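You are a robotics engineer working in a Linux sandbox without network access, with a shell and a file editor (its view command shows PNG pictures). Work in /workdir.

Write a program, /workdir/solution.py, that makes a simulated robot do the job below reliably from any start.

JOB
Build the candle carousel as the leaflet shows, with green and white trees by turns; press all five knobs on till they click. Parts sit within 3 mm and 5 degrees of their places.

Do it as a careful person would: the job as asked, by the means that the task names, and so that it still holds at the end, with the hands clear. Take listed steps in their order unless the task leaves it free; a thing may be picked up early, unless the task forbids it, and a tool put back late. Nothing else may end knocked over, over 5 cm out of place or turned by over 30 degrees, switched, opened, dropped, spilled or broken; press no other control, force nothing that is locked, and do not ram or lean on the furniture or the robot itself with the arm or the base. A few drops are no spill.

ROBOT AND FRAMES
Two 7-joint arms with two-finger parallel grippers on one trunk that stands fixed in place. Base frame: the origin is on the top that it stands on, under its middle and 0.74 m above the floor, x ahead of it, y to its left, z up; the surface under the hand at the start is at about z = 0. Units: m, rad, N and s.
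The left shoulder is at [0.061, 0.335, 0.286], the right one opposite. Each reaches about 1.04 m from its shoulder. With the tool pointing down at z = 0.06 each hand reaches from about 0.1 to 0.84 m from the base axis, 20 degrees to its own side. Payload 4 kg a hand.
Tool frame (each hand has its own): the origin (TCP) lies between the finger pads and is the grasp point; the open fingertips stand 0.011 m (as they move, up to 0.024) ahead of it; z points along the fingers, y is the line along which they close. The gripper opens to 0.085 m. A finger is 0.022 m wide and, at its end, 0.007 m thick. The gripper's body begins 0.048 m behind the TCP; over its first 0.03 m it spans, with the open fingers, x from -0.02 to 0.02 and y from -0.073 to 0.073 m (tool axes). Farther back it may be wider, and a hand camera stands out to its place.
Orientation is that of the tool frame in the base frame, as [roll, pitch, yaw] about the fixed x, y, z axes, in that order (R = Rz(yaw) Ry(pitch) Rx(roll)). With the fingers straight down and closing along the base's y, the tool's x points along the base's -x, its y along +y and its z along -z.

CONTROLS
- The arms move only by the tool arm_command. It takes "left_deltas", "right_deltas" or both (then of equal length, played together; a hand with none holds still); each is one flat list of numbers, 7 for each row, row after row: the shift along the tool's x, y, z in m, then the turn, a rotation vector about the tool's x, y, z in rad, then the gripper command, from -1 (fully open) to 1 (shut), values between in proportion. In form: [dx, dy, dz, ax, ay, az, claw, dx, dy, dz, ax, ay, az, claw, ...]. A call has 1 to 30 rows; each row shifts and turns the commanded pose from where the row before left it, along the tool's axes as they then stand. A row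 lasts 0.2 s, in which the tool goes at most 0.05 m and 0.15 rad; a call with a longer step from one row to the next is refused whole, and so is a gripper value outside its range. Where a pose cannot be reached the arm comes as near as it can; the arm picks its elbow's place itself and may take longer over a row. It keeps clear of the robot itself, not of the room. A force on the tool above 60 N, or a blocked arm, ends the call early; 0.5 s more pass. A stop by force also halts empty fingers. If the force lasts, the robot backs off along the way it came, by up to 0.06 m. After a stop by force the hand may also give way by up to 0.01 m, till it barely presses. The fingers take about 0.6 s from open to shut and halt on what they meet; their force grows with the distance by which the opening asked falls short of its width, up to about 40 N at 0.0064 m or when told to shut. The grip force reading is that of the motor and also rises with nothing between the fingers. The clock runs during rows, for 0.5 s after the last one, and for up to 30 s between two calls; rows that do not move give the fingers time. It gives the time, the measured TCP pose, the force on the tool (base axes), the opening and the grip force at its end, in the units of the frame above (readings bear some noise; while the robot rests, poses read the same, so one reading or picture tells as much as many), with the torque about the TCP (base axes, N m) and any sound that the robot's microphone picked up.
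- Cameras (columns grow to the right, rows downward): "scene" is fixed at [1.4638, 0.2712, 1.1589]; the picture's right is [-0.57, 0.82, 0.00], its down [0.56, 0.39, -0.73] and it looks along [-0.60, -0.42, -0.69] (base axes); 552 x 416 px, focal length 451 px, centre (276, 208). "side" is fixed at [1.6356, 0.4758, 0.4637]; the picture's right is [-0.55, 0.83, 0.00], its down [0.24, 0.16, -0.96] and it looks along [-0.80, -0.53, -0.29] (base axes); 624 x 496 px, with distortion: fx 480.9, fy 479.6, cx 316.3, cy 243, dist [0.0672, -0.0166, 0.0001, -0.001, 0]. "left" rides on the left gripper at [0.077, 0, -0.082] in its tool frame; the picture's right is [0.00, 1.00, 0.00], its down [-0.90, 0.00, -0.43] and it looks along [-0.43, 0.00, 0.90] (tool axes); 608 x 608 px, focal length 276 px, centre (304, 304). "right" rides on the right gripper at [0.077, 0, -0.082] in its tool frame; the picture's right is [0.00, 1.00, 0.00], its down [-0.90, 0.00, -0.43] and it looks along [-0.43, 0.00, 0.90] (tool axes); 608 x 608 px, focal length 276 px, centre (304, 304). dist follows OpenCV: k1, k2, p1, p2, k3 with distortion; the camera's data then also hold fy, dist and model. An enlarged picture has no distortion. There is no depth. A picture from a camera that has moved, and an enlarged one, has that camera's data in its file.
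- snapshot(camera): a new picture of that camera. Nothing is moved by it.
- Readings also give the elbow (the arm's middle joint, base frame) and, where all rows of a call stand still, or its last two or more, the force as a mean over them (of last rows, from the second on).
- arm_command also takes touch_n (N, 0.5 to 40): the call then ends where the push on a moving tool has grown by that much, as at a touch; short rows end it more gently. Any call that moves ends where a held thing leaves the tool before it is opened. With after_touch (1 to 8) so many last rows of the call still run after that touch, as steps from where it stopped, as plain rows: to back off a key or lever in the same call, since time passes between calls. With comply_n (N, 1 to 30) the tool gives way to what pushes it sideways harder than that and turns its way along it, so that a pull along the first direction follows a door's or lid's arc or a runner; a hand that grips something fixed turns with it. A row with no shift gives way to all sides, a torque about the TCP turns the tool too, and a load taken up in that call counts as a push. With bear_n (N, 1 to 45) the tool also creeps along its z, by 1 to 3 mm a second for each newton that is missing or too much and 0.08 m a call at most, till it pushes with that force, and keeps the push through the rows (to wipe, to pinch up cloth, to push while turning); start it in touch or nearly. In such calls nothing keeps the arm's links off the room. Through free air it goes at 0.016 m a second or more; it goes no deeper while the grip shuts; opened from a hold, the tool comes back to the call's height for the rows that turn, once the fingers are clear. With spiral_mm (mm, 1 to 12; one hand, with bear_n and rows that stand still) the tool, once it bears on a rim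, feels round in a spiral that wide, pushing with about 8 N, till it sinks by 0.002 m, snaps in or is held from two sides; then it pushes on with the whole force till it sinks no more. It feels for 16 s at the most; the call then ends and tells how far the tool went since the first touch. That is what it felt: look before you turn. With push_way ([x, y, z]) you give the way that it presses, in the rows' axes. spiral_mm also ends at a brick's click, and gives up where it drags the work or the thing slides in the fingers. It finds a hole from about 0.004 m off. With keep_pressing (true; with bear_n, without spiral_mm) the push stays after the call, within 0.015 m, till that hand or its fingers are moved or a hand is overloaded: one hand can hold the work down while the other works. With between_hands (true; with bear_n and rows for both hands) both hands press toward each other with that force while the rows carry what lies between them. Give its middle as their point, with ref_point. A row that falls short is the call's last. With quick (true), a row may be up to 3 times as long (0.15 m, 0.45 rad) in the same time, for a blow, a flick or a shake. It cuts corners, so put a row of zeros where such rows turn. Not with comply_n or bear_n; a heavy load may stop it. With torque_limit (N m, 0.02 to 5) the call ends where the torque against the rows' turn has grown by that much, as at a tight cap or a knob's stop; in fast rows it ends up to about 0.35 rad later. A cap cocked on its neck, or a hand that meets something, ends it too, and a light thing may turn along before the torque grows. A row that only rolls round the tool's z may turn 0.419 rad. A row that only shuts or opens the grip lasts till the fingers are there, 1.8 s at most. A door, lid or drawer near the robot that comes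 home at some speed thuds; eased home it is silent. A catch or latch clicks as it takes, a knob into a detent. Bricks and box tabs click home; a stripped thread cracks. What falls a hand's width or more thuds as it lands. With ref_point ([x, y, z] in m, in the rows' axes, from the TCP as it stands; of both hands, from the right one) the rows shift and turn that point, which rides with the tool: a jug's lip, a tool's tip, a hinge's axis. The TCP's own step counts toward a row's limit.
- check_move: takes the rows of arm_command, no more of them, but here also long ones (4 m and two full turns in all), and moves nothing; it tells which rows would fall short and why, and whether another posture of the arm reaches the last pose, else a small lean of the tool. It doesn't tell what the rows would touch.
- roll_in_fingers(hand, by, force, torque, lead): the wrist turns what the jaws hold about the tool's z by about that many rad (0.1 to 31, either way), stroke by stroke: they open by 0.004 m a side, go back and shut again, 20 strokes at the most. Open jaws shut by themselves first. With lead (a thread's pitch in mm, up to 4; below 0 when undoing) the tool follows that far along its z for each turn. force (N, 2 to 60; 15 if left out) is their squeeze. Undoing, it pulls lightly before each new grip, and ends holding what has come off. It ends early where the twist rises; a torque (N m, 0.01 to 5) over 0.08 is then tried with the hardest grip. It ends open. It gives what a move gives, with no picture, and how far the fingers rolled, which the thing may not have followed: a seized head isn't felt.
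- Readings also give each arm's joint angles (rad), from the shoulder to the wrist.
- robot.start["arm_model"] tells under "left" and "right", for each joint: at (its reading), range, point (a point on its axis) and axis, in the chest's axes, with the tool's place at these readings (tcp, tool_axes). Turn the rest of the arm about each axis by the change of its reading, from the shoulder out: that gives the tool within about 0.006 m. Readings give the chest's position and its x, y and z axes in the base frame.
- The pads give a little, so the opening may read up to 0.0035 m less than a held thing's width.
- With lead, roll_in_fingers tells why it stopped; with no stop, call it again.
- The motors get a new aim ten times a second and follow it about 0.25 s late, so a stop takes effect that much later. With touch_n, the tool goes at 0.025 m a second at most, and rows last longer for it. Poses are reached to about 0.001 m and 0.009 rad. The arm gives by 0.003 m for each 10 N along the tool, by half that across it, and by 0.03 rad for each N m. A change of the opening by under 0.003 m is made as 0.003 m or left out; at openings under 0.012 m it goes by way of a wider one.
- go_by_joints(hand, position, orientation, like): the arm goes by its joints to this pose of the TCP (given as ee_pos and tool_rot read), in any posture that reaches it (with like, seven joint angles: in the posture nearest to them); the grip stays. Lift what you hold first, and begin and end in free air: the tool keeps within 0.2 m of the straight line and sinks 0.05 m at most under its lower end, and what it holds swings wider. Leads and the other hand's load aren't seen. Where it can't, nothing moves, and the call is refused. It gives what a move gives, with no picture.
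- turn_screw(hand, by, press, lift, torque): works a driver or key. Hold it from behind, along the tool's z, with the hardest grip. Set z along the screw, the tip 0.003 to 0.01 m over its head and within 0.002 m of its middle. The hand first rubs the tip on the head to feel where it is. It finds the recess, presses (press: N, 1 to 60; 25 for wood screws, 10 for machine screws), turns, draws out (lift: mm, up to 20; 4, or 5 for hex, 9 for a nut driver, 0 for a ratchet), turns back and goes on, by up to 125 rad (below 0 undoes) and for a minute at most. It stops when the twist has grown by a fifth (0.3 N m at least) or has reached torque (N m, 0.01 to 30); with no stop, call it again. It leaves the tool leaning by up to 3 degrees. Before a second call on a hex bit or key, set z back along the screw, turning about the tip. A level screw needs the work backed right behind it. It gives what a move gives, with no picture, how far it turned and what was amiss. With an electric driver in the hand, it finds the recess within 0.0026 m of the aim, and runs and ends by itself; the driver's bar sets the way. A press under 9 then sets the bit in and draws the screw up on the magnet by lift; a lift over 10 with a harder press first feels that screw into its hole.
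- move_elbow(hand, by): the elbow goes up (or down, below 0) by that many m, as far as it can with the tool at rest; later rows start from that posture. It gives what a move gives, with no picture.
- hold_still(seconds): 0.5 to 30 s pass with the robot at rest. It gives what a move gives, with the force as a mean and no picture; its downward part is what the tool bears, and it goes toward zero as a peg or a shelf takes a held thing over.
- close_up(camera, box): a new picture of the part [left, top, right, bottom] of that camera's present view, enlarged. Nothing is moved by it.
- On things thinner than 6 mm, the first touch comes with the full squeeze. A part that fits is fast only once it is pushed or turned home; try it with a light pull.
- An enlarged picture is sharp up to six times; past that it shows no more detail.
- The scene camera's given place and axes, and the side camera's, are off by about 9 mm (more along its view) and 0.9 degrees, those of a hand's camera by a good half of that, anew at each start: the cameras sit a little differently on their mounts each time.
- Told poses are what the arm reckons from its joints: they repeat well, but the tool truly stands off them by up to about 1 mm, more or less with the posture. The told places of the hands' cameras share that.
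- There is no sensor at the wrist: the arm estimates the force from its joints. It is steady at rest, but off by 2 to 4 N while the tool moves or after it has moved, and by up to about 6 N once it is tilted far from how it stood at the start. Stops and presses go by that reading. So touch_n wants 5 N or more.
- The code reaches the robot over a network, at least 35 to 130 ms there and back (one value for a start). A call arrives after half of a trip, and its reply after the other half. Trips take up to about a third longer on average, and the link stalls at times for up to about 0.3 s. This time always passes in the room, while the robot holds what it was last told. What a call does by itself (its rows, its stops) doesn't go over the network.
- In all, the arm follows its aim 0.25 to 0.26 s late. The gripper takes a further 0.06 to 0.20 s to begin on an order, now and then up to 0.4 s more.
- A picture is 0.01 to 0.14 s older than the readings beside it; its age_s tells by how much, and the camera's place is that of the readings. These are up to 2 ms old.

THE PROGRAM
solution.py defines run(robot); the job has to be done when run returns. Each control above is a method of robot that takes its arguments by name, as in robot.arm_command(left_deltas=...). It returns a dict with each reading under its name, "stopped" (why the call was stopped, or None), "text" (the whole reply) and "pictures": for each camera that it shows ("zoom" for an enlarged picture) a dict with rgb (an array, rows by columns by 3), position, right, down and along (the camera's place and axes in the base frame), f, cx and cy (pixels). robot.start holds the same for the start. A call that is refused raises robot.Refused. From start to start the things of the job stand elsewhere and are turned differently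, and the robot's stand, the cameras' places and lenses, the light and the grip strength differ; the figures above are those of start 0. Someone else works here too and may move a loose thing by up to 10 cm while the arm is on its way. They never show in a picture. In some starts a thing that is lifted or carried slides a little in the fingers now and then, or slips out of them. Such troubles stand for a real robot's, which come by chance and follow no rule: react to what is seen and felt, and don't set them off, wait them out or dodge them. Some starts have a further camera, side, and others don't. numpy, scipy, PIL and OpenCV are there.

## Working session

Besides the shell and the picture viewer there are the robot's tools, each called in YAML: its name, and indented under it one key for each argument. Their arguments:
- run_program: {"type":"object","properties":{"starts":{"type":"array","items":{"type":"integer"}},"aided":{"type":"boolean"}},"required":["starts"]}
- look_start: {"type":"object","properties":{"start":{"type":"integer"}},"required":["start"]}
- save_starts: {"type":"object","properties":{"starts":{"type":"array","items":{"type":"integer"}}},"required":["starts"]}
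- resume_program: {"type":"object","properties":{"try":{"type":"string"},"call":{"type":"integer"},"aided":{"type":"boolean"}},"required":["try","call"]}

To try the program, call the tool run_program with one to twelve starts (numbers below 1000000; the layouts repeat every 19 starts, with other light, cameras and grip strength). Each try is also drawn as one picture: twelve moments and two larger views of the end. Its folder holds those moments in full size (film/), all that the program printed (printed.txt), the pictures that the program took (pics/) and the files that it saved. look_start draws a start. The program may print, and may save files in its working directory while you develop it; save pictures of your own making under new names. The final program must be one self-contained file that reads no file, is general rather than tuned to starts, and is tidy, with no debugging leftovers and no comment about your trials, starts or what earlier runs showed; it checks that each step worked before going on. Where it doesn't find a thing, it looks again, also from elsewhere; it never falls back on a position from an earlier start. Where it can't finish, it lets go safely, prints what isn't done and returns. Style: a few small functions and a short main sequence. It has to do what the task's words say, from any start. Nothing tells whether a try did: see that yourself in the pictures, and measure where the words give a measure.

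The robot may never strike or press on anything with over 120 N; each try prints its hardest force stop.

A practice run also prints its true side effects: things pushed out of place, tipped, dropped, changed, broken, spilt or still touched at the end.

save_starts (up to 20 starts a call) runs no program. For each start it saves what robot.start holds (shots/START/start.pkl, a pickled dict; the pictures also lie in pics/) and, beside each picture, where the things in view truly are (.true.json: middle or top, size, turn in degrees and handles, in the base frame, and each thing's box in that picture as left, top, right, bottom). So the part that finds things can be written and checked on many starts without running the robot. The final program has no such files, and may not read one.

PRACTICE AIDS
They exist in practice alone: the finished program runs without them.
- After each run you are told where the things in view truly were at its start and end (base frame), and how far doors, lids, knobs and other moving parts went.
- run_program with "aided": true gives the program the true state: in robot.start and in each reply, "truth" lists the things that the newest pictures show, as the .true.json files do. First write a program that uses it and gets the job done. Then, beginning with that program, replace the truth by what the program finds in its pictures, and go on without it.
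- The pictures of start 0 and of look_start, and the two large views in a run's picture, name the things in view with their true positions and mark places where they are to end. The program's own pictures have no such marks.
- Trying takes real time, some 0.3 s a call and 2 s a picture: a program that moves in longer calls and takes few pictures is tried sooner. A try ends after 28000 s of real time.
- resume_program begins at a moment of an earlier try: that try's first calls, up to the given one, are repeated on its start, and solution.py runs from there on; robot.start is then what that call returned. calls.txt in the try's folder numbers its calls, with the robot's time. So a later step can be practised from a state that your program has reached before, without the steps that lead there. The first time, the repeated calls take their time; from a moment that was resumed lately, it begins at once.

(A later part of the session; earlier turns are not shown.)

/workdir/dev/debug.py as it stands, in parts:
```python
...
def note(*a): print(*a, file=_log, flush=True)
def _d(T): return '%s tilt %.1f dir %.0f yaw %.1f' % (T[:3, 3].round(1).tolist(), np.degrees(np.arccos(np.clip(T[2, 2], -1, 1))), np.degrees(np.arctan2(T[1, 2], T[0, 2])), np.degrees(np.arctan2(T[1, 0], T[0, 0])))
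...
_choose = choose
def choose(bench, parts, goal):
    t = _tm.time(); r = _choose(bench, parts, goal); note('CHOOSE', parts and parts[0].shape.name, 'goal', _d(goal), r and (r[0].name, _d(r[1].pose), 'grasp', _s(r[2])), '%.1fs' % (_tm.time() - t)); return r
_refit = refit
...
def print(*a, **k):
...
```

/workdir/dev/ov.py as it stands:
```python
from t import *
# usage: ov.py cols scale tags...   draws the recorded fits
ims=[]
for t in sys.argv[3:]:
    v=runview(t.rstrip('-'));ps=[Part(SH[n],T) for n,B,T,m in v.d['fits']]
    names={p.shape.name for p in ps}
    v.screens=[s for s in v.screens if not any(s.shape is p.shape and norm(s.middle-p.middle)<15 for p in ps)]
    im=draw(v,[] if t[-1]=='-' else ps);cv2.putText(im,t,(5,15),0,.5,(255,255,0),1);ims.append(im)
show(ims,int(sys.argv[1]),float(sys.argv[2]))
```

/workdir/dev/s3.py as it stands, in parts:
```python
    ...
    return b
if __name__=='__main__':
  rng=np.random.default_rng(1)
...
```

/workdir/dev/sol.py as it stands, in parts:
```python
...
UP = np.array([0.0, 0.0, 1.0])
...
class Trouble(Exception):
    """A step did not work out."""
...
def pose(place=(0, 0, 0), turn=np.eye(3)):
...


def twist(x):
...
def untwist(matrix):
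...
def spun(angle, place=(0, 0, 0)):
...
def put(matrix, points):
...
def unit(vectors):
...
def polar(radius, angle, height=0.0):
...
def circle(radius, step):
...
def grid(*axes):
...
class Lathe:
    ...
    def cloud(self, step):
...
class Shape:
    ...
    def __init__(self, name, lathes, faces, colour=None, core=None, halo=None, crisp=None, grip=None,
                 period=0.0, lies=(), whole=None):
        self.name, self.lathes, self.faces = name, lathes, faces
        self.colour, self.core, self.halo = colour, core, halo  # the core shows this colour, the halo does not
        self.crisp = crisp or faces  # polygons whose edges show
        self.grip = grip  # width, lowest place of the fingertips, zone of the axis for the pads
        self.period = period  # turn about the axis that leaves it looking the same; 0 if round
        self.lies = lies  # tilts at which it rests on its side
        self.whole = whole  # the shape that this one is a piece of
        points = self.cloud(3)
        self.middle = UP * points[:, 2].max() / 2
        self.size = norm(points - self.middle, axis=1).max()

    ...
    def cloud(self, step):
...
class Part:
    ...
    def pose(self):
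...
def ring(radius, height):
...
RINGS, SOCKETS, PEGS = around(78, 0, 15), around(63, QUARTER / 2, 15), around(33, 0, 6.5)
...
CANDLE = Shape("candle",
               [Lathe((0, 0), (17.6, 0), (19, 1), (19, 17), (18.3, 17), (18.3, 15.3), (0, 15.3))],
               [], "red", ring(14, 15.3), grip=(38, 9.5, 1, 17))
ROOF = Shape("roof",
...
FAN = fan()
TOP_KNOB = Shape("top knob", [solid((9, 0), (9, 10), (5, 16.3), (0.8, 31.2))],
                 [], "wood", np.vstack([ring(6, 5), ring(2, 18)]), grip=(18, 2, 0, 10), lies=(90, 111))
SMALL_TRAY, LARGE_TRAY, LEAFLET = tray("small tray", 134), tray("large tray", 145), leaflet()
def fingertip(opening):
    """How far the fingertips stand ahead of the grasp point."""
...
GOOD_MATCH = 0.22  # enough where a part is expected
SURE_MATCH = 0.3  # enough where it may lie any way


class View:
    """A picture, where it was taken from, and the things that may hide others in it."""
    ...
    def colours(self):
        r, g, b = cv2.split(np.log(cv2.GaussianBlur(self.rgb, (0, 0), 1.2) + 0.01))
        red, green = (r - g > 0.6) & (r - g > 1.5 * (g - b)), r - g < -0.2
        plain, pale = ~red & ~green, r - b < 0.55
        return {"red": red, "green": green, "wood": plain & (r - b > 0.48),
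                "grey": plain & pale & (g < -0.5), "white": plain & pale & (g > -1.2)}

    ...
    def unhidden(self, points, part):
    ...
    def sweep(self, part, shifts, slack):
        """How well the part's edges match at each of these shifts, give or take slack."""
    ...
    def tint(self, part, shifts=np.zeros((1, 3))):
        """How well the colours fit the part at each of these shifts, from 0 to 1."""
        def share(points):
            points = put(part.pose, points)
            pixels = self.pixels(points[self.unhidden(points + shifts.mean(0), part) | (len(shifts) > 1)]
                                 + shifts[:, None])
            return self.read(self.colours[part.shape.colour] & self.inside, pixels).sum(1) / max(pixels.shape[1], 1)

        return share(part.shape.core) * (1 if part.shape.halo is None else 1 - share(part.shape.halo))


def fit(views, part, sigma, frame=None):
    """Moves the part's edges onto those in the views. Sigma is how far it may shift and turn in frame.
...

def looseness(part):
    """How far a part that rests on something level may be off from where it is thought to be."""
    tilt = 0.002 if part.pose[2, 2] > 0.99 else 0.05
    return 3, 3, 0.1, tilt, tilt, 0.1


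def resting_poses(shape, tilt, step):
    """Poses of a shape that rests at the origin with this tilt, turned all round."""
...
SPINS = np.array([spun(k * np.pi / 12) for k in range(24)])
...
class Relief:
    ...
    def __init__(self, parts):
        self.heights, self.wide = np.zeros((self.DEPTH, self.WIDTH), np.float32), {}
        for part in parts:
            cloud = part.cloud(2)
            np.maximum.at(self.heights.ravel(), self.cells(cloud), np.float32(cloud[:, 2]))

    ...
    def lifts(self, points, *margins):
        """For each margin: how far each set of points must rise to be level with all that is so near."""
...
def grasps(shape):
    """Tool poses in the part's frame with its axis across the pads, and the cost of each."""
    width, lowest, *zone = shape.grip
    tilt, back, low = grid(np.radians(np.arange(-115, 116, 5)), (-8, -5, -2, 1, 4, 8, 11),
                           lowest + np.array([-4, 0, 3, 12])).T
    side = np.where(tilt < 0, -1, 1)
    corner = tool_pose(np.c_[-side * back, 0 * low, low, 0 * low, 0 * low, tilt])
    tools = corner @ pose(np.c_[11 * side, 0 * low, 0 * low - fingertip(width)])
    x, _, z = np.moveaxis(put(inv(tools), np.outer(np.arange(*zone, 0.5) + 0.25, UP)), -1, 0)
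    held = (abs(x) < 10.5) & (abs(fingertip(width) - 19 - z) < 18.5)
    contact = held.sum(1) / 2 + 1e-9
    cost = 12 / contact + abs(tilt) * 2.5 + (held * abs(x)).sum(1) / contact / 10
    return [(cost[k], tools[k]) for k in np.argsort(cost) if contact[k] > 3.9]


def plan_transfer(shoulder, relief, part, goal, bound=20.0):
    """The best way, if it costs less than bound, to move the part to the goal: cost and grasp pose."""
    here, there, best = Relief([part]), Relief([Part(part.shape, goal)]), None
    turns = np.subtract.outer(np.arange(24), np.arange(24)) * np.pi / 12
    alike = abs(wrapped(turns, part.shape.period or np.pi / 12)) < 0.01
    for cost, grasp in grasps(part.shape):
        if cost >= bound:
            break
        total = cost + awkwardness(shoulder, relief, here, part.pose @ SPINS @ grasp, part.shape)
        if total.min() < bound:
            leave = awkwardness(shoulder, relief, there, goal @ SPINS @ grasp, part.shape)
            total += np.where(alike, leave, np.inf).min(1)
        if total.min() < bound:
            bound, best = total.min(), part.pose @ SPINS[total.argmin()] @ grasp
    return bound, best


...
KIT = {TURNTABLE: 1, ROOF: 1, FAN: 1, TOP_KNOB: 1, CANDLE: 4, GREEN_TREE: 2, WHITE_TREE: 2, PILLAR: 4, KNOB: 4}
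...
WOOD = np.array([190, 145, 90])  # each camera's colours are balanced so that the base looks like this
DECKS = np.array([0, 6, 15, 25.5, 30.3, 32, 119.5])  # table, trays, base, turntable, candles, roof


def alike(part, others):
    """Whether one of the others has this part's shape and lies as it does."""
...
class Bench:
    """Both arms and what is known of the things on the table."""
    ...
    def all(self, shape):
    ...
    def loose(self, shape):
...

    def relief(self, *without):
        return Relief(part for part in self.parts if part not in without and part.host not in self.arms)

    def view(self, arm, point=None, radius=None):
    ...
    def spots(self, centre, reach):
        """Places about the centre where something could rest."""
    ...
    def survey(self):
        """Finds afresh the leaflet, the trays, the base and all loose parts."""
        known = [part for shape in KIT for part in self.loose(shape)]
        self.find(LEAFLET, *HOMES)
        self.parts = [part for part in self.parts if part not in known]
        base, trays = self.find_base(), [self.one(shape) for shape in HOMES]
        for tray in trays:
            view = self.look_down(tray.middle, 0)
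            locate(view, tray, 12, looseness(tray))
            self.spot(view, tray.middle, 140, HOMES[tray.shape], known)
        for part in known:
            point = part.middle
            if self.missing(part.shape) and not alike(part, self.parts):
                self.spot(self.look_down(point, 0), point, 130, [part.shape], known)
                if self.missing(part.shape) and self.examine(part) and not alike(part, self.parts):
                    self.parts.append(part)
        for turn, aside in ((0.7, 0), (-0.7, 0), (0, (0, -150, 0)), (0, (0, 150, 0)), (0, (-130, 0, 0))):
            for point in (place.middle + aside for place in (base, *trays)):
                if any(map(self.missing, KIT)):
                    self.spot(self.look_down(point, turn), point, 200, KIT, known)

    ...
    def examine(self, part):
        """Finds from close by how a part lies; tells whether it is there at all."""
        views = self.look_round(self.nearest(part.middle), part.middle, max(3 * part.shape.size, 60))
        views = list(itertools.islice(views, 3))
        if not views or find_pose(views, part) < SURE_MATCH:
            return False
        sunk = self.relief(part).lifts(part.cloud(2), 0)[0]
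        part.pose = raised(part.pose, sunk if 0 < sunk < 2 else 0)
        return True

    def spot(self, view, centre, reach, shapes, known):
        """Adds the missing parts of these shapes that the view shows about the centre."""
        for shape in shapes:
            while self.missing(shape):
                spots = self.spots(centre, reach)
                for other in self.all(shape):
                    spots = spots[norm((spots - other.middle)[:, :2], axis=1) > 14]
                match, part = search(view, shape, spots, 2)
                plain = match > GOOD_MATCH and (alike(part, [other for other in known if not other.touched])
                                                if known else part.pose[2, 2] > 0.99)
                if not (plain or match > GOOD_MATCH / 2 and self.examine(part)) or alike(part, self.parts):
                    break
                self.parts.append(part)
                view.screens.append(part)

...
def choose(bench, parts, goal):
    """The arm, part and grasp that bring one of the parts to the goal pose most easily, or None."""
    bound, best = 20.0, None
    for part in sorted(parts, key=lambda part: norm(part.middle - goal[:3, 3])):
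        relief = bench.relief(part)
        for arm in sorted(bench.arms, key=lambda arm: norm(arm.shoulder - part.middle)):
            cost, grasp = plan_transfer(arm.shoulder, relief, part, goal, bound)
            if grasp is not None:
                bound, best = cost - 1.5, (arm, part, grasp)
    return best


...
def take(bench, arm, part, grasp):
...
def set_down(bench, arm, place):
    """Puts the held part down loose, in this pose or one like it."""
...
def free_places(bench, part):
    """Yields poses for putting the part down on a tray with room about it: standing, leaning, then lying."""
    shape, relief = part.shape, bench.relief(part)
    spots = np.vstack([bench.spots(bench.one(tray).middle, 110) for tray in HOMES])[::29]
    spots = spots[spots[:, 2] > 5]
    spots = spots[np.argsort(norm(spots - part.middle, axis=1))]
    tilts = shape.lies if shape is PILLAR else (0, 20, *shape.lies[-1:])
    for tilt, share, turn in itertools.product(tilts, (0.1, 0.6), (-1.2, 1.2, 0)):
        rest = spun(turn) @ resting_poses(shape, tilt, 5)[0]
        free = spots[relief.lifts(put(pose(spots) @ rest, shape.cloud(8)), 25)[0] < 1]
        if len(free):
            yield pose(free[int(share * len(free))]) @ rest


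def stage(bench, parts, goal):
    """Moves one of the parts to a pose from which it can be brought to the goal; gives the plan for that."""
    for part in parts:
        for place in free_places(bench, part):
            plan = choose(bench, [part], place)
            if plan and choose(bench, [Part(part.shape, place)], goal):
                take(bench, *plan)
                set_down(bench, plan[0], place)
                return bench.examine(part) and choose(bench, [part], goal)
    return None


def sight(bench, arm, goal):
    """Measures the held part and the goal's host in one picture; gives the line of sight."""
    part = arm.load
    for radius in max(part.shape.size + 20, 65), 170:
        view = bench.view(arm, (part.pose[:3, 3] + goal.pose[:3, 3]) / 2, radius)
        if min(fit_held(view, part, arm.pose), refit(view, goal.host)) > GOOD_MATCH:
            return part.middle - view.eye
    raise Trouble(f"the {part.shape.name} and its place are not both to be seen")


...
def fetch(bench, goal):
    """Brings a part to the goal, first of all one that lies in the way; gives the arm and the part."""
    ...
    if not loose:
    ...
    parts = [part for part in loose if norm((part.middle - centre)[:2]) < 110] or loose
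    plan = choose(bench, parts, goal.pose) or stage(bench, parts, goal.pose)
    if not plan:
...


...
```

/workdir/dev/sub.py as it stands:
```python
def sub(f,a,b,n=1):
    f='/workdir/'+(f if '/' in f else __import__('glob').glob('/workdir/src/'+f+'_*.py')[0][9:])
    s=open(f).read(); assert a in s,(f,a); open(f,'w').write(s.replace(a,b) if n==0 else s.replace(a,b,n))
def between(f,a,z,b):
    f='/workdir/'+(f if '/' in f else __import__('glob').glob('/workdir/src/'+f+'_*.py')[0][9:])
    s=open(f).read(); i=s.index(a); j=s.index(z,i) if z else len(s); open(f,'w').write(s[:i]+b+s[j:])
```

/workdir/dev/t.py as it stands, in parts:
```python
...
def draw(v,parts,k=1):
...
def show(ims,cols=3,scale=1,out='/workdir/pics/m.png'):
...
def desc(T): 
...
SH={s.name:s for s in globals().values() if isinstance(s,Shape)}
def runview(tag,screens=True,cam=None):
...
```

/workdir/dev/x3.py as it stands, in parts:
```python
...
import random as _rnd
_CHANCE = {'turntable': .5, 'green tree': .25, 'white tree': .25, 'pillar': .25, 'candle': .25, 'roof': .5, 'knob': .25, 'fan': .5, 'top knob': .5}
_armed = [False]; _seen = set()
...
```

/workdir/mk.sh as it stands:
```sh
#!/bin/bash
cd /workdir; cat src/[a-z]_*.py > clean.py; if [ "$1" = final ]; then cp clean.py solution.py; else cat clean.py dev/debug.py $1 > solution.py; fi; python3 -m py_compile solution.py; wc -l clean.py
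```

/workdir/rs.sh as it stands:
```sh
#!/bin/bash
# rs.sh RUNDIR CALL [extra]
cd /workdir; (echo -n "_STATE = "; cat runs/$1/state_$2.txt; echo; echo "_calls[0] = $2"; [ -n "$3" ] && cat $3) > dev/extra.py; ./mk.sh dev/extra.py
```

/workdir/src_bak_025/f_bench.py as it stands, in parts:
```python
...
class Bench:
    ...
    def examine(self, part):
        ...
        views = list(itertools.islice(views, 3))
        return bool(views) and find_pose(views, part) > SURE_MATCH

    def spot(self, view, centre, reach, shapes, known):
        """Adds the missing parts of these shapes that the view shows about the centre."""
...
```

```bash
cd /workdir; nproc; cp -r src src_bak_026; PYTHONPATH=dev python3 - <<'EOF'
from sub import *
sub('b','''ring(14, 15.3), grip=(38, 9.5, 1, 17))''','''ring(14, 15.3), grip=(38, 9.5, 1, 17), lies=(180, 90))''')
sub('b','''grip=(18, 2, 0, 10), lies=(90, 111))''','''grip=(18, 0.6, 0, 10), lies=(90, 112))''')
sub('a','''# tilts at which it rests on its side''','''# other tilts at which it rests, in degrees''')
sub('c','''        return share(part.shape.core) * (1 if part.shape.halo is None else 1 - share(part.shape.halo))
''','''        core, halo = part.shape.core, part.shape.halo
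        if part.shape is CANDLE:  # with the wax turned away, only the bare cup shows
            facing = unit(self.eye - part.middle - shifts) @ part.pose[:3, 2] > 0.3
            return np.where(facing, share(core), 0.6 * (1 - share(core * (1, 1, 0))))
        return share(core) * (1 if halo is None else 1 - share(halo))
''')
between('c','def looseness(',None,'''def tilt_of(part):
    return np.arccos(np.clip(part.pose[2, 2], -1, 1))


def looseness(part):
    """How far a loose part may be off from where it is thought to be; at rest on a level it cannot tilt."""
    level = min(abs(np.radians([0, *part.shape.lies]) - tilt_of(part))) < 0.01
    return (3, 3, 0.1, 0.002, 0.002, 0.1) if level else (3, 3, 0.1, 0.05, 0.05, 0.1)


def resting_pose(shape, tilt):
    """The pose of a shape that rests at the origin with this tilt in degrees."""
    rest = twist([0, 0, 0, 0, np.radians(tilt), 0])
    if tilt:
        rest[:3, 3] = -put(rest, shape.middle)[0] * (1, 1, 0) - put(rest, shape.cloud(2))[:, 2].min() * UP
    return rest


def settle(part):
    """Takes the noise out of a measured pose: a part that nearly rests on a level does so exactly."""
    shape, middle, tilt = part.shape, part.middle, tilt_of(part)
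    heading = np.arctan2(part.pose[1, 2], part.pose[0, 2])
    spin = untwist(twist([0, 0, 0, 0, -tilt, 0]) @ spun(-heading) @ part.pose)[5] if shape.period else 0
    for rest, deck in itertools.product((0, *shape.lies), DECKS):
        height = deck + put(resting_pose(shape, rest), shape.middle)[0, 2]
        if abs(np.radians(rest) - tilt) < 0.06 and abs(height - middle[2]) < 1.5:
            tilt, middle[2] = np.radians(rest), height
    part.pose = spun(heading, middle) @ twist([0, 0, 0, 0, tilt, 0]) @ spun(spin, -shape.middle)


def guesses(view, shape, tilt, spots, step):
    """The likeliest few poses for the shape resting with this tilt on one of the spots."""
    period, found = 2 * np.pi if tilt % 180 else shape.period, []
    count = max(int(np.ceil(period / min(3 * step / shape.size, 0.27))), 1)
    for rest in (spun(period * k / count) @ resting_pose(shape, tilt) for k in range(count)):
        likely = spots[view.tint(Part(shape, rest), spots) > 0.5]
        _, patch = np.unique(likely[:, :2] // (30 + 1.5 * shape.size), axis=0, return_inverse=True)
        for members in (likely[patch == k] for k in np.unique(patch)):
            middle = members.mean(0)
            scores = view.sweep(Part(shape, pose(middle) @ rest), members - middle, step / 2)
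            found.append((scores.max(), pose(members[scores.argmax()]) @ rest))
    return leaders(found, 6)


def leaders(pairs, count):
    return [item for _, item in sorted(pairs, key=lambda pair: -pair[0])[:count]]


def search(view, shape, spots, step):
    """The best match for the shape standing or lying on one of the spots, and how good it is."""
    best = 0.0, None
    for tilt in 0, *shape.lies:
        for part in (Part(shape, place) for place in guesses(view, shape, tilt, spots, step)):
            match = fit([view], part, looseness(part))[0] * min(view.tint(part)[0] / 0.85, 1) ** 2
            match *= min(view.unhidden(part.cloud(5), part).mean() / 0.7, 1)
            best = max(best, (match, part), key=lambda pair: pair[0])
        if best[0] > CLEAR_MATCH:
            break
    return best


def find_pose(views, part):
    """Fits a part that lies about where it is thought to be, but tilted any way; tells how well it matches."""
    def colour(trial):
        return min(np.mean([view.tint(trial)[0] for view in views]) / 0.7, 1)

    shape, step = part.shape, part.shape.size / 6
    shifts, found = step * grid(*[range(-5, 6)] * 3), []
    tilts = np.arange(0, np.radians(min(max((30, *shape.lies)) + 25, 180)), 0.24)
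    for tilt, spin in itertools.product(tilts, np.arange(0, shape.period or 0.1, 0.26)):
        for way in circle(np.sin(tilt), 0.3):
            trial = Part(shape, twist([*part.middle, *polar(tilt, way)]) @ spun(spin, -shape.middle))
            scores = sum(view.sweep(trial, shifts, step / 2) for view in views)
            trial.pose = pose(shifts[scores.argmax()]) @ trial.pose
            found.append((scores.max() * (1 + colour(trial)), trial))
    best = 1.1 * fit(views, part, looseness(part))[0] * colour(part)
    for trial in leaders(found, 10):
        match = fit(views, trial, (step, step, step, 0.2, 0.2, 0.2))[0] * colour(trial)
        if match > best:
            best, part.pose = match, trial.pose
    settle(part)
    return best


''')
sub('c','''SURE_MATCH = 0.3  # enough where it may lie any way
''','''SURE_MATCH = 0.3  # enough where it may lie any way
CLEAR_MATCH = 0.55  # no need to look for a better one
DECKS = np.array([0, 6, 15, 25.5, 30.3, 32, 119.5])  # heights of table, trays, base, turntable, candles, roof
''')
sub('f','''DECKS = np.array([0, 6, 15, 25.5, 30.3, 32, 119.5])  # table, trays, base, turntable, candles, roof
''','')
between('f','''        if not views or find_pose''','''    def spot(self''','''        return bool(views) and find_pose(views, part) > SURE_MATCH

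''')
sub('g','resting_poses(shape, tilt, 5)[0]','resting_pose(shape, tilt)')
sub('d','(-8, -5, -2, 1, 4, 8, 11)','(-8, -5, -3, -2, 1, 4, 8, 11)')
between('d','''    held = (abs(x) < 10.5)''','''def plan_transfer''','''    depth = fingertip(width) - z
    held = (abs(x) < 10.5) & (abs(depth - 19) < 18.5)
    contact = held.sum(1) / 2 + 1e-9
    aside, depth = ((held * distance).sum(1) / contact / 2 for distance in (abs(x), depth))
    cost = 12 / contact + abs(tilt) * 2.5 + aside / 5 + 2 / (depth + 0.5)
    flips = [np.eye(4)] + [resting_pose(shape, 180)] * (180 in shape.lies)
    return [(cost[k], flip @ tools[k]) for k in np.argsort(cost) if contact[k] > 3.9 for flip in flips]


''')
sub('d','''def plan_transfer(shoulder, relief, part, goal, bound=20.0):''','''def plan_transfer(shoulder, relief, part, goal, bound, slack):''')
sub('d','''part.pose @ SPINS @ grasp, part.shape)''','''part.pose @ SPINS @ grasp, part.shape, slack)''')
sub('g','def choose(bench, parts, goal):','def choose(bench, parts, goal, slack=0):')
sub('g','part, goal, bound)','part, goal, bound, slack)')
between('g','def stage(','def sight(','''def plan_staging(bench, parts, goal):
    """A plan and a place for putting one of the parts down where it is easier to take; best, for the goal."""
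    first = None
    for part in parts:
        for place in free_places(bench, part):
            plan = choose(bench, [part], place) or choose(bench, [part], place, 1) if first is None or True else None
            if plan and choose(bench, [Part(part.shape, place)], goal):
                return plan, place
            first = first or plan and (plan, place)
    return first


def plan_fetch(bench, parts, goal):
    """The plan for bringing one of the parts to the goal pose; moves one elsewhere first if there is none."""
    for _ in range(4):
        plan = choose(bench, parts, goal)
        staging = None if plan else plan_staging(bench, parts, goal)
        if not staging:
            break
        (arm, part, grasp), place = staging
        take(bench, arm, part, grasp)
        set_down(bench, arm, place)
        if not bench.examine(part):
            raise Trouble(f"the {part.shape.name} is not where it was put")
    return plan or choose(bench, parts, goal, 1)


''')
sub('g','''plan = choose(bench, [part], place) or choose(bench, [part], place, 1) if first is None or True else None''','''plan = choose(bench, [part], place, slack)''')
sub('g','''    for part in parts:
        for place in free_places(bench, part):
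            plan = choose(bench, [part], place, slack)''','''    for slack, part in itertools.product((0, 1), parts):
        for place in () if first else free_places(bench, part):
            plan = choose(bench, [part], place, slack)''')
sub('g','''choose(bench, parts, goal.pose) or stage(bench, parts, goal.pose)''','''plan_fetch(bench, parts, goal.pose)''')
sub('dev/debug.py','''def choose(bench, parts, goal):
    t = _tm.time(); r = _choose(bench, parts, goal)''','''def choose(bench, parts, goal, *a):
    t = _tm.time(); r = _choose(bench, parts, goal, *a)''')
sub('dev/debug.py',"note('CHOOSE', parts","note('CHOOSE', *a, parts")
EOF
cat > dev/s15.py <<'EOF'
from s3 import *
import multiprocessing as mp, re
# regression of find_pose on recorded cases
cases=[]
for f in sorted(glob.glob('/workdir/runs/02[1256]*/log.txt')):
    cur=[];r=f.split('/')[-2].replace('_start','.')
    for l in open(f):
        m=re.match(r'\s+POSE \d+s (v\d+) (.*?) m ([\d.]+) tint',l)
        if m: cur.append(m.groups())
        elif cur: cases.append((r,cur));cur=[]
def one(c):
    r,cur=c;vs=[runview(r+'/'+x[0]) for x in cur];n,B,T,m=vs[0].d['fits'][-1];p=Part(SH[n],B)
    for v in vs: v.screens=[s for s in v.screens if not(s.shape is p.shape and norm(s.middle-p.middle)<1)]
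    m2=find_pose(vs,p);o=Part(SH[n],T);d=norm(o.middle-p.middle);a=np.degrees(np.arccos(np.clip(T[:3,2]@p.pose[:3,2],-1,1)))
    return r,cur[0][0],n,m,m2,d,a,desc(p.pose)
if __name__=='__main__':
  cases=[c for i,c in enumerate(cases) if c[1][0][1]!='top knob' or i%5==0]
  print(len(cases))
  with mp.Pool(int(sys.argv[1])) as P:
    for r in P.imap(one,cases):
        if (r[3]>.3)!=(r[4]>.3) or r[3]>.3 and (r[5]>1.5 or r[6]>3.5 or r[4]<.85*r[3]) or r[3]<.3 and r[4]>.2: print('%s/%s %s old %.2f new %.2f d %.1f a %.1f %s'%r,flush=True)
EOF
cd dev; export OMP_NUM_THREADS=1 OPENBLAS_NUM_THREADS=1; time timeout 560 python3 s15.py $(nproc)
```

```text
2
115
021.12/v163 knob old 0.62 new 0.65 d 0.2 a 9.2 [565.5   73.71 119.35] tilt 14.9 dir -58 yaw -58.0
025.35/v096 knob old 0.21 new 0.21 d 16.3 a 42.4 [637.57 140.61  24.72] tilt 49.2 dir -14 yaw -14.4
026.103/v033 turntable old 0.28 new 0.28 d 0.2 a 0.1 [586.89  23.    28.69] tilt 14.0 dir 79 yaw 93.2
real	9m20.012s
user	0m0.375s
sys	0m0.096s
```

```bash
cd /workdir/dev; cat > s16.py <<'EOF'
from s3 import *
ims=[]
for t in sys.argv[1:]:
    v=runview(t);b=Bench.__new__(Bench);b.parts=v.parts+[Part(SH[n],T) for n,B,T,m in v.d['fits'] if m>.3 and SH[n] in KIT];b.arms=[];v.screens+=b.parts[len(v.parts):]
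    c=v.eye+v.camera[:3,2]*(12-v.eye[2])/v.camera[2,2];sp=b.spots(c,200)
    for o in b.all(CANDLE): sp=sp[norm((sp-o.middle)[:,:2],axis=1)>14]
    t0=time.time();m,p=search(v,CANDLE,sp,2);print(t,'%.2f'%m,p and (p.middle.round(1),desc(p.pose),v.tint(p)),'%.0fs'%(time.time()-t0),flush=True)
    im=draw(v,[p] if p else []);cv2.putText(im,t,(5,15),0,.5,(255,255,0),1);ims.append(im)
show(ims,3,.6)
EOF
python3 s16.py 026.110/v055 026.110/v057 026.110/v062 026.110/v065 026.110/v068 026.110/v088
```

```text
026.110/v055 0.28 (array([613.2,  50.6,  23.6]), '[613.23  50.59  32.05] tilt 180.0 dir -116 yaw 180.0', array([0.6])) 3s
026.110/v057 0.13 (array([ 439.3, -466.3,    8.5]), '[ 439.26 -466.26   17.  ] tilt 180.0 dir -106 yaw 180.0', array([0.6])) 5s
026.110/v062 0.32 (array([613.8,  51. ,  23.6]), '[613.82  50.98  32.05] tilt 180.0 dir -170 yaw -180.0', array([0.6])) 4s
026.110/v065 0.22 (array([511.6, -85.5,  19. ]), '[504.36 -89.98  19.  ] tilt 90.0 dir 32 yaw 32.3', array([0.6])) 3s
026.110/v068 0.31 (array([511.8, -86. ,  19. ]), '[518.85 -81.18  19.  ] tilt 90.0 dir -146 yaw -145.9', array([0.6])) 3s
026.110/v088 0.18 (array([686.6, -29.2,  23.5]), '[686.61 -29.19  32.04] tilt 180.0 dir 65 yaw -180.0', array([0.6])) 3s
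```

View /workdir/pics/m.png

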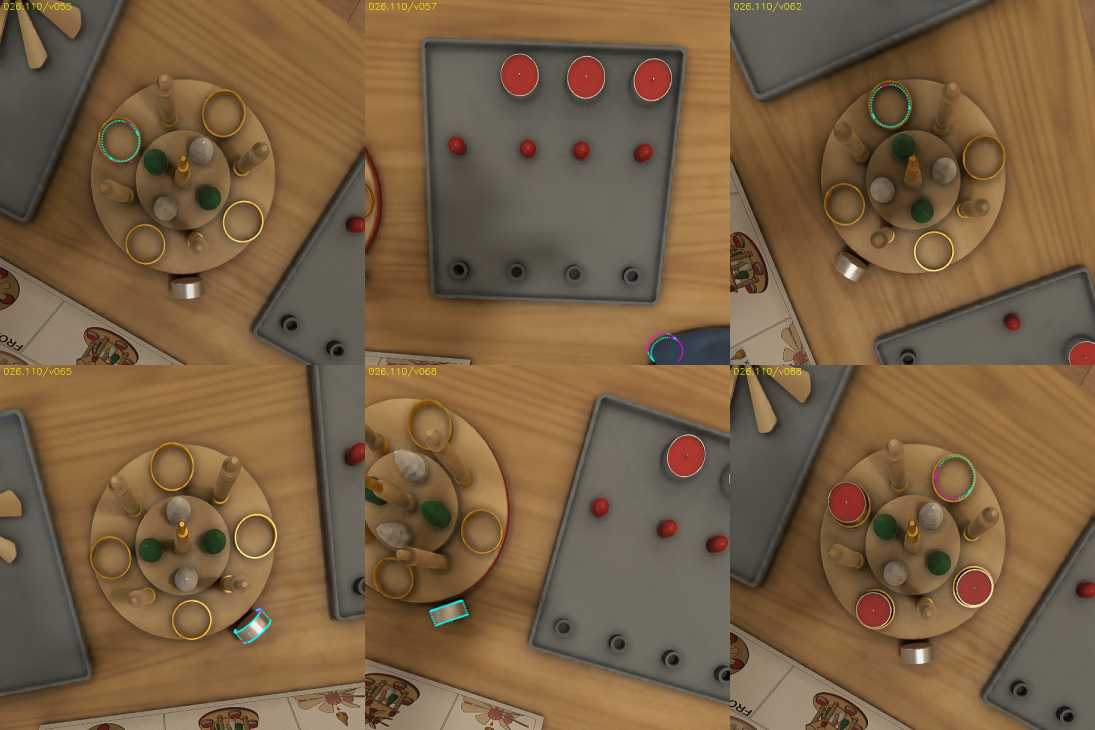

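```bash
cd /workdir; PYTHONPATH=dev python3 - <<'EOF'
from sub import *
sub('c','''        return {"red": red, "green": green, "wood": plain & (r - b > 0.48),
''','''        return {"red": red, "green": green, "wood": plain & (r - b > 0.48), "metal": plain & pale,
''')
sub('c','''        def share(points):''','''        def share(points, colour=part.shape.colour):''')
sub('c','''self.colours[part.shape.colour] &''','''self.colours[colour] &''')
sub('c','''0.6 * (1 - share(core * (1, 1, 0))))''','''np.minimum(1.3 * share(core * (0.7, 0.7, 0.55), "metal"), 0.7))''')
EOF
cd dev; python3 s16.py 026.110/v055 026.110/v057 026.110/v062 026.110/v065 026.110/v068 026.110/v088 026.110/v056 026.110/v071 026.110/v074 026.110/v076 026.110/v069 026.110/v073
cat > x4.py <<'EOF'
# turns one candle over on purpose, then forgets it (development only)
_inst4 = install; _flipped = [False]
def install(bench, shape, host, seat):
    if shape is CANDLE and not _flipped[0]:
        _flipped[0] = True
        part = bench.loose(CANDLE)[0]
        for lies in (90, 180):
            done = False
            spots = bench.spots(bench.one(SMALL_TRAY).middle, 70)[::29]; spots = spots[abs(spots[:, 2] - 6) < 1]
            for turn in (-1.2, 1.2, 2, -2, 0):
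                rest = spun(turn) @ resting_pose(CANDLE, lies)
                free = spots[bench.relief(part).lifts(put(pose(spots) @ rest, CANDLE.cloud(8)), 25)[0] < 1]
                for k in (len(free) // 2, 0, -1):
                    place = pose(free[k]) @ rest
                    plan = choose(bench, [part], place)
                    if plan:
                        take(bench, *plan); set_down(bench, plan[0], place); note('FORCED', lies, bench.examine(part), _d(part.pose)); done = True; break
                if done: break
        bench.parts.remove(part); bench.survey()
        p = _inst4(bench, shape, host, seat); raise KeyboardInterrupt
    return _inst4(bench, shape, host, seat)
_run4 = run
def run(robot):
    try: _run4(robot)
    except KeyboardInterrupt: pass
EOF
cd ..; ./rs.sh 026_start110 299 dev/x4.py
```

```text
026.110/v055 0.30 (array([511.5, -85.5,  19. ]), '[504.4  -90.14  19.  ] tilt 90.0 dir 33 yaw 32.7', array([0.7])) 2s
026.110/v057 0.20 (array([ 515.8, -422.7,   25. ]), '[ 524.31 -422.67   25.01] tilt 90.0 dir 180 yaw -0.3', array([0.7])) 3s
026.110/v062 0.28 (array([511.5, -85.4,  19. ]), '[504.33 -89.91  19.  ] tilt 90.0 dir 32 yaw -148.2', array([0.7])) 2s
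026.110/v065 0.30 (array([511.6, -85.5,  19. ]), '[504.36 -89.98  19.  ] tilt 90.0 dir 32 yaw 32.3', array([0.7])) 2s
026.110/v068 0.42 (array([511.8, -86. ,  19. ]), '[518.85 -81.18  19.  ] tilt 90.0 dir -146 yaw -145.9', array([0.7])) 2s
026.110/v088 0.29 (array([511.5, -85.4,  19. ]), '[504.4 -90.   19. ] tilt 90.0 dir 33 yaw 32.8', array([0.7])) 2s
026.110/v056 0.22 (array([618.4, 287.5,  25. ]), '[626.88 287.47  25.  ] tilt 90.0 dir 180 yaw 178.9', array([0.7])) 3s
026.110/v071 0.29 (array([652.9, 195.4,  25.1]), '[648.06 202.36  25.08] tilt 90.0 dir -55 yaw -54.8', array([0.7])) 2s
026.110/v074 0.30 (array([511.6, -85.7,  19. ]), '[518.7  -80.99  19.  ] tilt 90.0 dir -147 yaw -146.8', array([0.7])) 2s
026.110/v076 0.20 (array([ 302.6, -465. ,   19. ]), '[ 296.55 -459.05   19.  ] tilt 90.0 dir -45 yaw -44.8', array([0.7])) 3s
026.110/v069 0.27 (array([618.8, 313.2,  25. ]), '[627.28 313.1   25.04] tilt 90.0 dir 179 yaw -0.3', array([0.7])) 2s
026.110/v073 0.37 (array([511.6, -85.9,  19. ]), '[504.62 -90.76  19.  ] tilt 90.0 dir 35 yaw 34.4', array([0.7])) 3s
1425 clean.py
```

resume_program:
  try: "026_start110"
  call: 299
  aided: false

```text
start 110: the program ran to its end; ended at 999 s after 192 calls; force stops 0; side effects: none; picture: runs/027_start110/film.png
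truly, at the start (base frame, m): carousel base middle [0.61, -0.024, 0.017], turned 87.0 degrees; carousel turntable middle [0.545, 0.173, 0.084], turned 0.0 degrees; wooden tree middle [0.598, -0.416, 0.033], turned 0.0 degrees; carousel pillar middle [0.531, -0.416, 0.063], turned 0.0 degrees; carousel candle middle [0.732, -0.416, 0.015], turned 0.0 degrees; wooden tree middle [0.583, -0.264, 0.033], turned 36.0 degrees; carousel pillar middle [0.532, -0.349, 0.063], turned 0.0 degrees; carousel candle middle [0.732, -0.349, 0.015], turned 0.0 degrees; wooden tree middle [0.606, -0.336, 0.033], turned -27.0 degrees; carousel pillar middle [0.532, -0.282, 0.063], turned 0.0 degrees; carousel candle middle [0.732, -0.282, 0.015], turned 0.0 degrees; wooden tree middle [0.618, -0.204, 0.033], turned 55.0 degrees; carousel pillar middle [0.532, -0.215, 0.063], turned 0.0 degrees; carousel candle middle [0.732, -0.216, 0.015], turned 0.0 degrees; carousel roof middle [0.554, 0.327, 0.016], turned 90.0 degrees; carousel fan middle [0.69, 0.21, 0.018], turned 0.0 degrees
truly, at the end (base frame, m): carousel base middle [0.61, -0.024, 0.017], turned 87.0 degrees; carousel turntable middle [0.61, -0.024, 0.097], turned -4.0 degrees; wooden tree middle [0.612, 0.008, 0.053], turned 57.0 degrees; carousel pillar middle [0.658, 0.018, 0.073], turned -31.0 degrees; carousel candle middle [0.731, -0.416, 0.015], turned 0.0 degrees; wooden tree middle [0.643, -0.027, 0.053], turned 19.0 degrees; carousel pillar middle [0.653, -0.071, 0.073], turned 12.0 degrees; carousel candle middle [0.731, -0.349, 0.015], turned 0.0 degrees; wooden tree middle [0.608, -0.057, 0.053], turned -121.0 degrees; carousel pillar middle [0.564, -0.065, 0.073], turned 102.0 degrees; carousel candle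 middle [0.597, -0.258, 0.015], turned 55.0 degrees; wooden tree middle [0.577, -0.022, 0.053], turned -69.0 degrees; carousel pillar middle [0.569, 0.024, 0.073], turned 87.0 degrees; carousel candle middle [0.615, 0.055, 0.025], turned -166.0 degrees; carousel roof middle [0.554, 0.327, 0.016], turned 90.0 degrees; carousel fan middle [0.69, 0.21, 0.018], turned 0.0 degrees
```

```bash
cd /workdir; ./lg 027 110 "CHOOSE" 2000 170 | grep -E "CHOOSE.*grasp|POSE|PRINT|FORCED|DONE|search.*candle|held|Trace|Error" | sed -E "s/ moved \[[^]]*\]//; s/ yaw [-0-9.]*//g" | awk '/POSE/{k=$4$5$6; if(k==p) next; p=k} !/POSE/{p=""} {print}'
```

```text
CHOOSE candle goal [594.8 -286.6 25] tilt 90 dir -69 ('right' '[731 -282.4 6] tilt 0 dir -147' 'grasp' '[723.8 -275.2 37.2] [135 0 -30]') 1.1s
 POSE 6s v009 candle m 0.47 tint 0.70 [594.7 -287.4 25] tilt 90 dir -69 
FORCED 90 True [594.7 -287.4 25] tilt 90 dir -69
CHOOSE candle goal [597.9 -260.5 23] tilt 180 dir -69 ('right' '[594.7 -287.4 25] tilt 90 dir -69' 'grasp' '[590.7 -277.2 38.8] [111.1 0 -35]') 1.3s
 POSE 6s v013 candle m 0.22 tint 0.70 [597.3 -259.5 25.3] tilt 179.9 dir 129 
FORCED 180 False [597.3 -259.5 25.3] tilt 179.9 dir 129
 search 0.1s v020 candle m 0.64 tint 1.00 [731.7 -416.7 6] tilt 0 dir 95 
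 search 0.1s v020 candle m 0.64 tint 1.00 [732.1 -216.2 6] tilt 0 dir -161 
 search 0.0s v020 candle m 0.63 tint 1.00 [731.9 -350 6] tilt 0 dir -68 
 search 2.3s v020 candle m 0.30 tint 0.70 [597.3 -257.7 23] tilt 180 dir 76 
 POSE 6s v021 candle m 0.41 tint 0.70 [596.9 -258.5 23] tilt 180 dir -33 
CHOOSE candle goal [614.7 53.3 15.1] tilt 0 dir -128 ('right' '[732.1 -216.2 6] tilt 0 dir -161' 'grasp' '[731.3 -219.1 38.9] [-105 0 0]') 1.4s
 held v025 candle m 0.65 tint 1.00 [614.4 53.5 45] tilt 0.3 dir 0 
DONE candle call 490 
```

```bash
cd /workdir/dev; python3 ov.py 3 0.6 027.110/v013 027.110/v014 027.110/v015 027.110/v020- 027.110/v021 027.110/v009
```

```text
(no output)
```

View /workdir/pics/m.png

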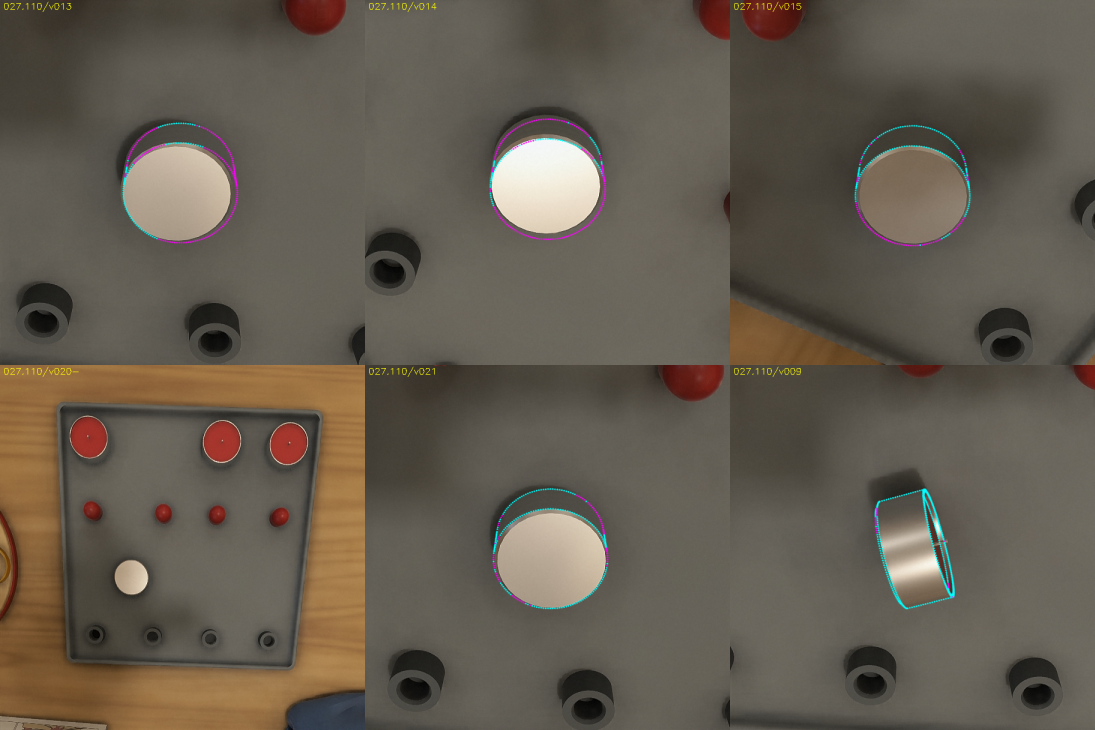

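```bash
cd /workdir; PYTHONPATH=dev python3 - <<'EOF'
from sub import *
sub('b','(17.6, 0), (19, 1)','(17.9, 0), (19, 1)')
sub('dev/x4.py','''        bench.parts.remove(part); bench.survey()
        p = _inst4(bench, shape, host, seat); raise KeyboardInterrupt
''','''        bench.parts.remove(part); KIT[CANDLE] = 5; bench.survey(); note('FORCED count', len(bench.all(CANDLE))); KIT[CANDLE] = 4
        loose = bench.loose
        bench.loose = lambda s: sorted(loose(s), key=lambda p: norm(p.middle - part.middle))[:1] if s is CANDLE else loose(s)
        p = _inst4(bench, shape, host, pose(min(RINGS, key=lambda r: put(host.pose, r)[0][0]))); raise KeyboardInterrupt
''')
EOF
./rs.sh 026_start110 299 dev/x4.py
```

```text
1425 clean.py
```

resume_program:
  try: "026_start110"
  call: 299
  aided: false

```text
start 110: the program ran to its end; ended at 1240 s after 307 calls; force stops 0; side effects: none; picture: runs/028_start110/film.png
truly, at the start (base frame, m): carousel base middle [0.61, -0.024, 0.017], turned 87.0 degrees; carousel turntable middle [0.545, 0.173, 0.084], turned 0.0 degrees; wooden tree middle [0.598, -0.416, 0.033], turned 0.0 degrees; carousel pillar middle [0.531, -0.416, 0.063], turned 0.0 degrees; carousel candle middle [0.732, -0.416, 0.015], turned 0.0 degrees; wooden tree middle [0.583, -0.264, 0.033], turned 36.0 degrees; carousel pillar middle [0.532, -0.349, 0.063], turned 0.0 degrees; carousel candle middle [0.732, -0.349, 0.015], turned 0.0 degrees; wooden tree middle [0.606, -0.336, 0.033], turned -27.0 degrees; carousel pillar middle [0.532, -0.282, 0.063], turned 0.0 degrees; carousel candle middle [0.732, -0.282, 0.015], turned 0.0 degrees; wooden tree middle [0.618, -0.204, 0.033], turned 55.0 degrees; carousel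 pillar middle [0.532, -0.215, 0.063], turned 0.0 degrees; carousel candle middle [0.732, -0.216, 0.015], turned 0.0 degrees; carousel roof middle [0.554, 0.327, 0.016], turned 90.0 degrees; carousel fan middle [0.69, 0.21, 0.018], turned 0.0 degrees
truly, at the end (base frame, m): carousel base middle [0.61, -0.024, 0.017], turned 87.0 degrees; carousel turntable middle [0.611, -0.023, 0.097], turned -4.0 degrees; wooden tree middle [0.612, 0.009, 0.053], turned 57.0 degrees; carousel pillar middle [0.658, 0.018, 0.073], turned -31.0 degrees; carousel candle middle [0.532, -0.02, 0.025], turned 8.0 degrees; wooden tree middle [0.644, -0.026, 0.053], turned 19.0 degrees; carousel pillar middle [0.653, -0.071, 0.073], turned 12.0 degrees; carousel candle middle [0.731, -0.349, 0.015], turned 0.0 degrees; wooden tree middle [0.608, -0.056, 0.053], turned -121.0 degrees; carousel pillar middle [0.564, -0.065, 0.073], turned 102.0 degrees; carousel candle middle [0.731, -0.282, 0.015], turned 0.0 degrees; wooden tree middle [0.577, -0.021, 0.053], turned -69.0 degrees; carousel pillar middle [0.569, 0.024, 0.073], turned 87.0 degrees; carousel candle middle [0.732, -0.216, 0.015], turned 0.0 degrees; carousel roof middle [0.554, 0.327, 0.016], turned 90.0 degrees; carousel fan middle [0.69, 0.21, 0.018], turned 0.0 degrees
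```

```bash
cd /workdir; cat > lq <<'EOF'
#!/bin/bash
# lq RUN START FROM [PATTERN] : short story
./lg $1 $2 "$3" 5000 170 | grep -E "CHOOSE.*grasp|POSE|PRINT|FORCED|DONE|Trace|Error|SLIP${4:+|$4}" | sed -E "s/ moved \[[^]]*\]//; s/ yaw [-0-9.]*//g; s/'//g; s/POSE [0-9]*s/POSE/" | awk '/POSE/{k=$3$4$5$6; if(k==p) next; p=k} !/POSE/{p=""} {print}'
EOF
chmod +x lq; ./lq 028 110 CHOOSE held
```

```text
CHOOSE candle goal [593.3 -252.5 25] tilt 90 dir -69 (right [731.1 -416.1 6] tilt 0 dir 20 grasp [725.5 -410.5 37.3] [135 0 -25]) 1.1s
 POSE v009 candle m 0.52 tint 0.70 [594.6 -252.5 25] tilt 90 dir -69 
FORCED 90 True [594.6 -252.5 25] tilt 90 dir -69
CHOOSE candle goal [596.4 -290.5 23] tilt 180 dir -69 (right [594.6 -252.5 25] tilt 90 dir -69 grasp [590.7 -242.4 38.8] [111.1 0 -35]) 1.4s
 POSE v013 candle m 0.49 tint 0.70 [596.6 -290.9 23] tilt 180 dir -67 
FORCED 180 True [596.6 -290.9 23] tilt 180 dir -67
 POSE v021 candle m 0.47 tint 0.70 [596.4 -290.9 23] tilt 180 dir -135 
 POSE v024 candle m 0.18 tint 0.70 [737.3 -209.9 12.2] tilt 116.6 dir 41 
 POSE v028 candle m 0.66 tint 1.00 [731.5 -215.9 7.7] tilt 1.5 dir 77 
 POSE v032 candle m 0.14 tint 0.70 [713.5 191.4 9.9] tilt 106.3 dir 67 
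 POSE v036 candle m 0.36 tint 1.00 [727.7 -206.4 1.2] tilt 30.3 dir -69 
FORCED count 5
CHOOSE 0 candle goal [585 -330.7 25] tilt 90 dir -69 (right [596.4 -290.9 23] tilt 180 dir -135 grasp [600 -304.3 33.9] [105 0 55]) 1.6s
CHOOSE candle goal [532.1 -19.8 15] tilt 0 dir -129 (right [585 -330.7 25] tilt 90 dir -69 grasp [597.8 -363.5 28.2] [111.2 0 60]) 1.7s
 POSE v040 candle m 0.56 tint 0.70 [586 -329.9 25] tilt 90 dir -69 
CHOOSE candle goal [532.1 -19.8 15] tilt 0 dir -129 (right [586 -329.9 25] tilt 90 dir -69 grasp [598.6 -362.8 28.2] [110.9 0 60]) 1.7s
 held v044 candle m 0.64 tint 0.88 [531.6 -19 44.6] tilt 0.3 dir -56 
DONE candle call 605 
```

```bash
cd /workdir; PYTHONPATH=dev python3 - <<'EOF'
from sub import *
sub('c','''        if match > best:
''','''        if match > best and trial.cloud(3)[:, 2].min() > -3:
''')
sub('f','''    def relief(self, *without):''','''    def counted(self, part):
        """Whether a known part of this shape is where this one is."""
        return any(norm(other.middle - part.middle) < 13 for other in self.all(part.shape))

    def relief(self, *without):''')
sub('f','alike(part, self.parts)','self.counted(part)',0)
sub('dev/x3.py',"""'green tree': .25, 'white tree': .25, 'pillar': .25, 'candle': .25, 'roof': .5, 'knob': .25,""","""'green tree': .2, 'white tree': .2, 'pillar': .25, 'candle': .45, 'roof': .5, 'knob': .35,""")
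EOF
./mk.sh dev/x3.py
```

```text
1429 clean.py
```

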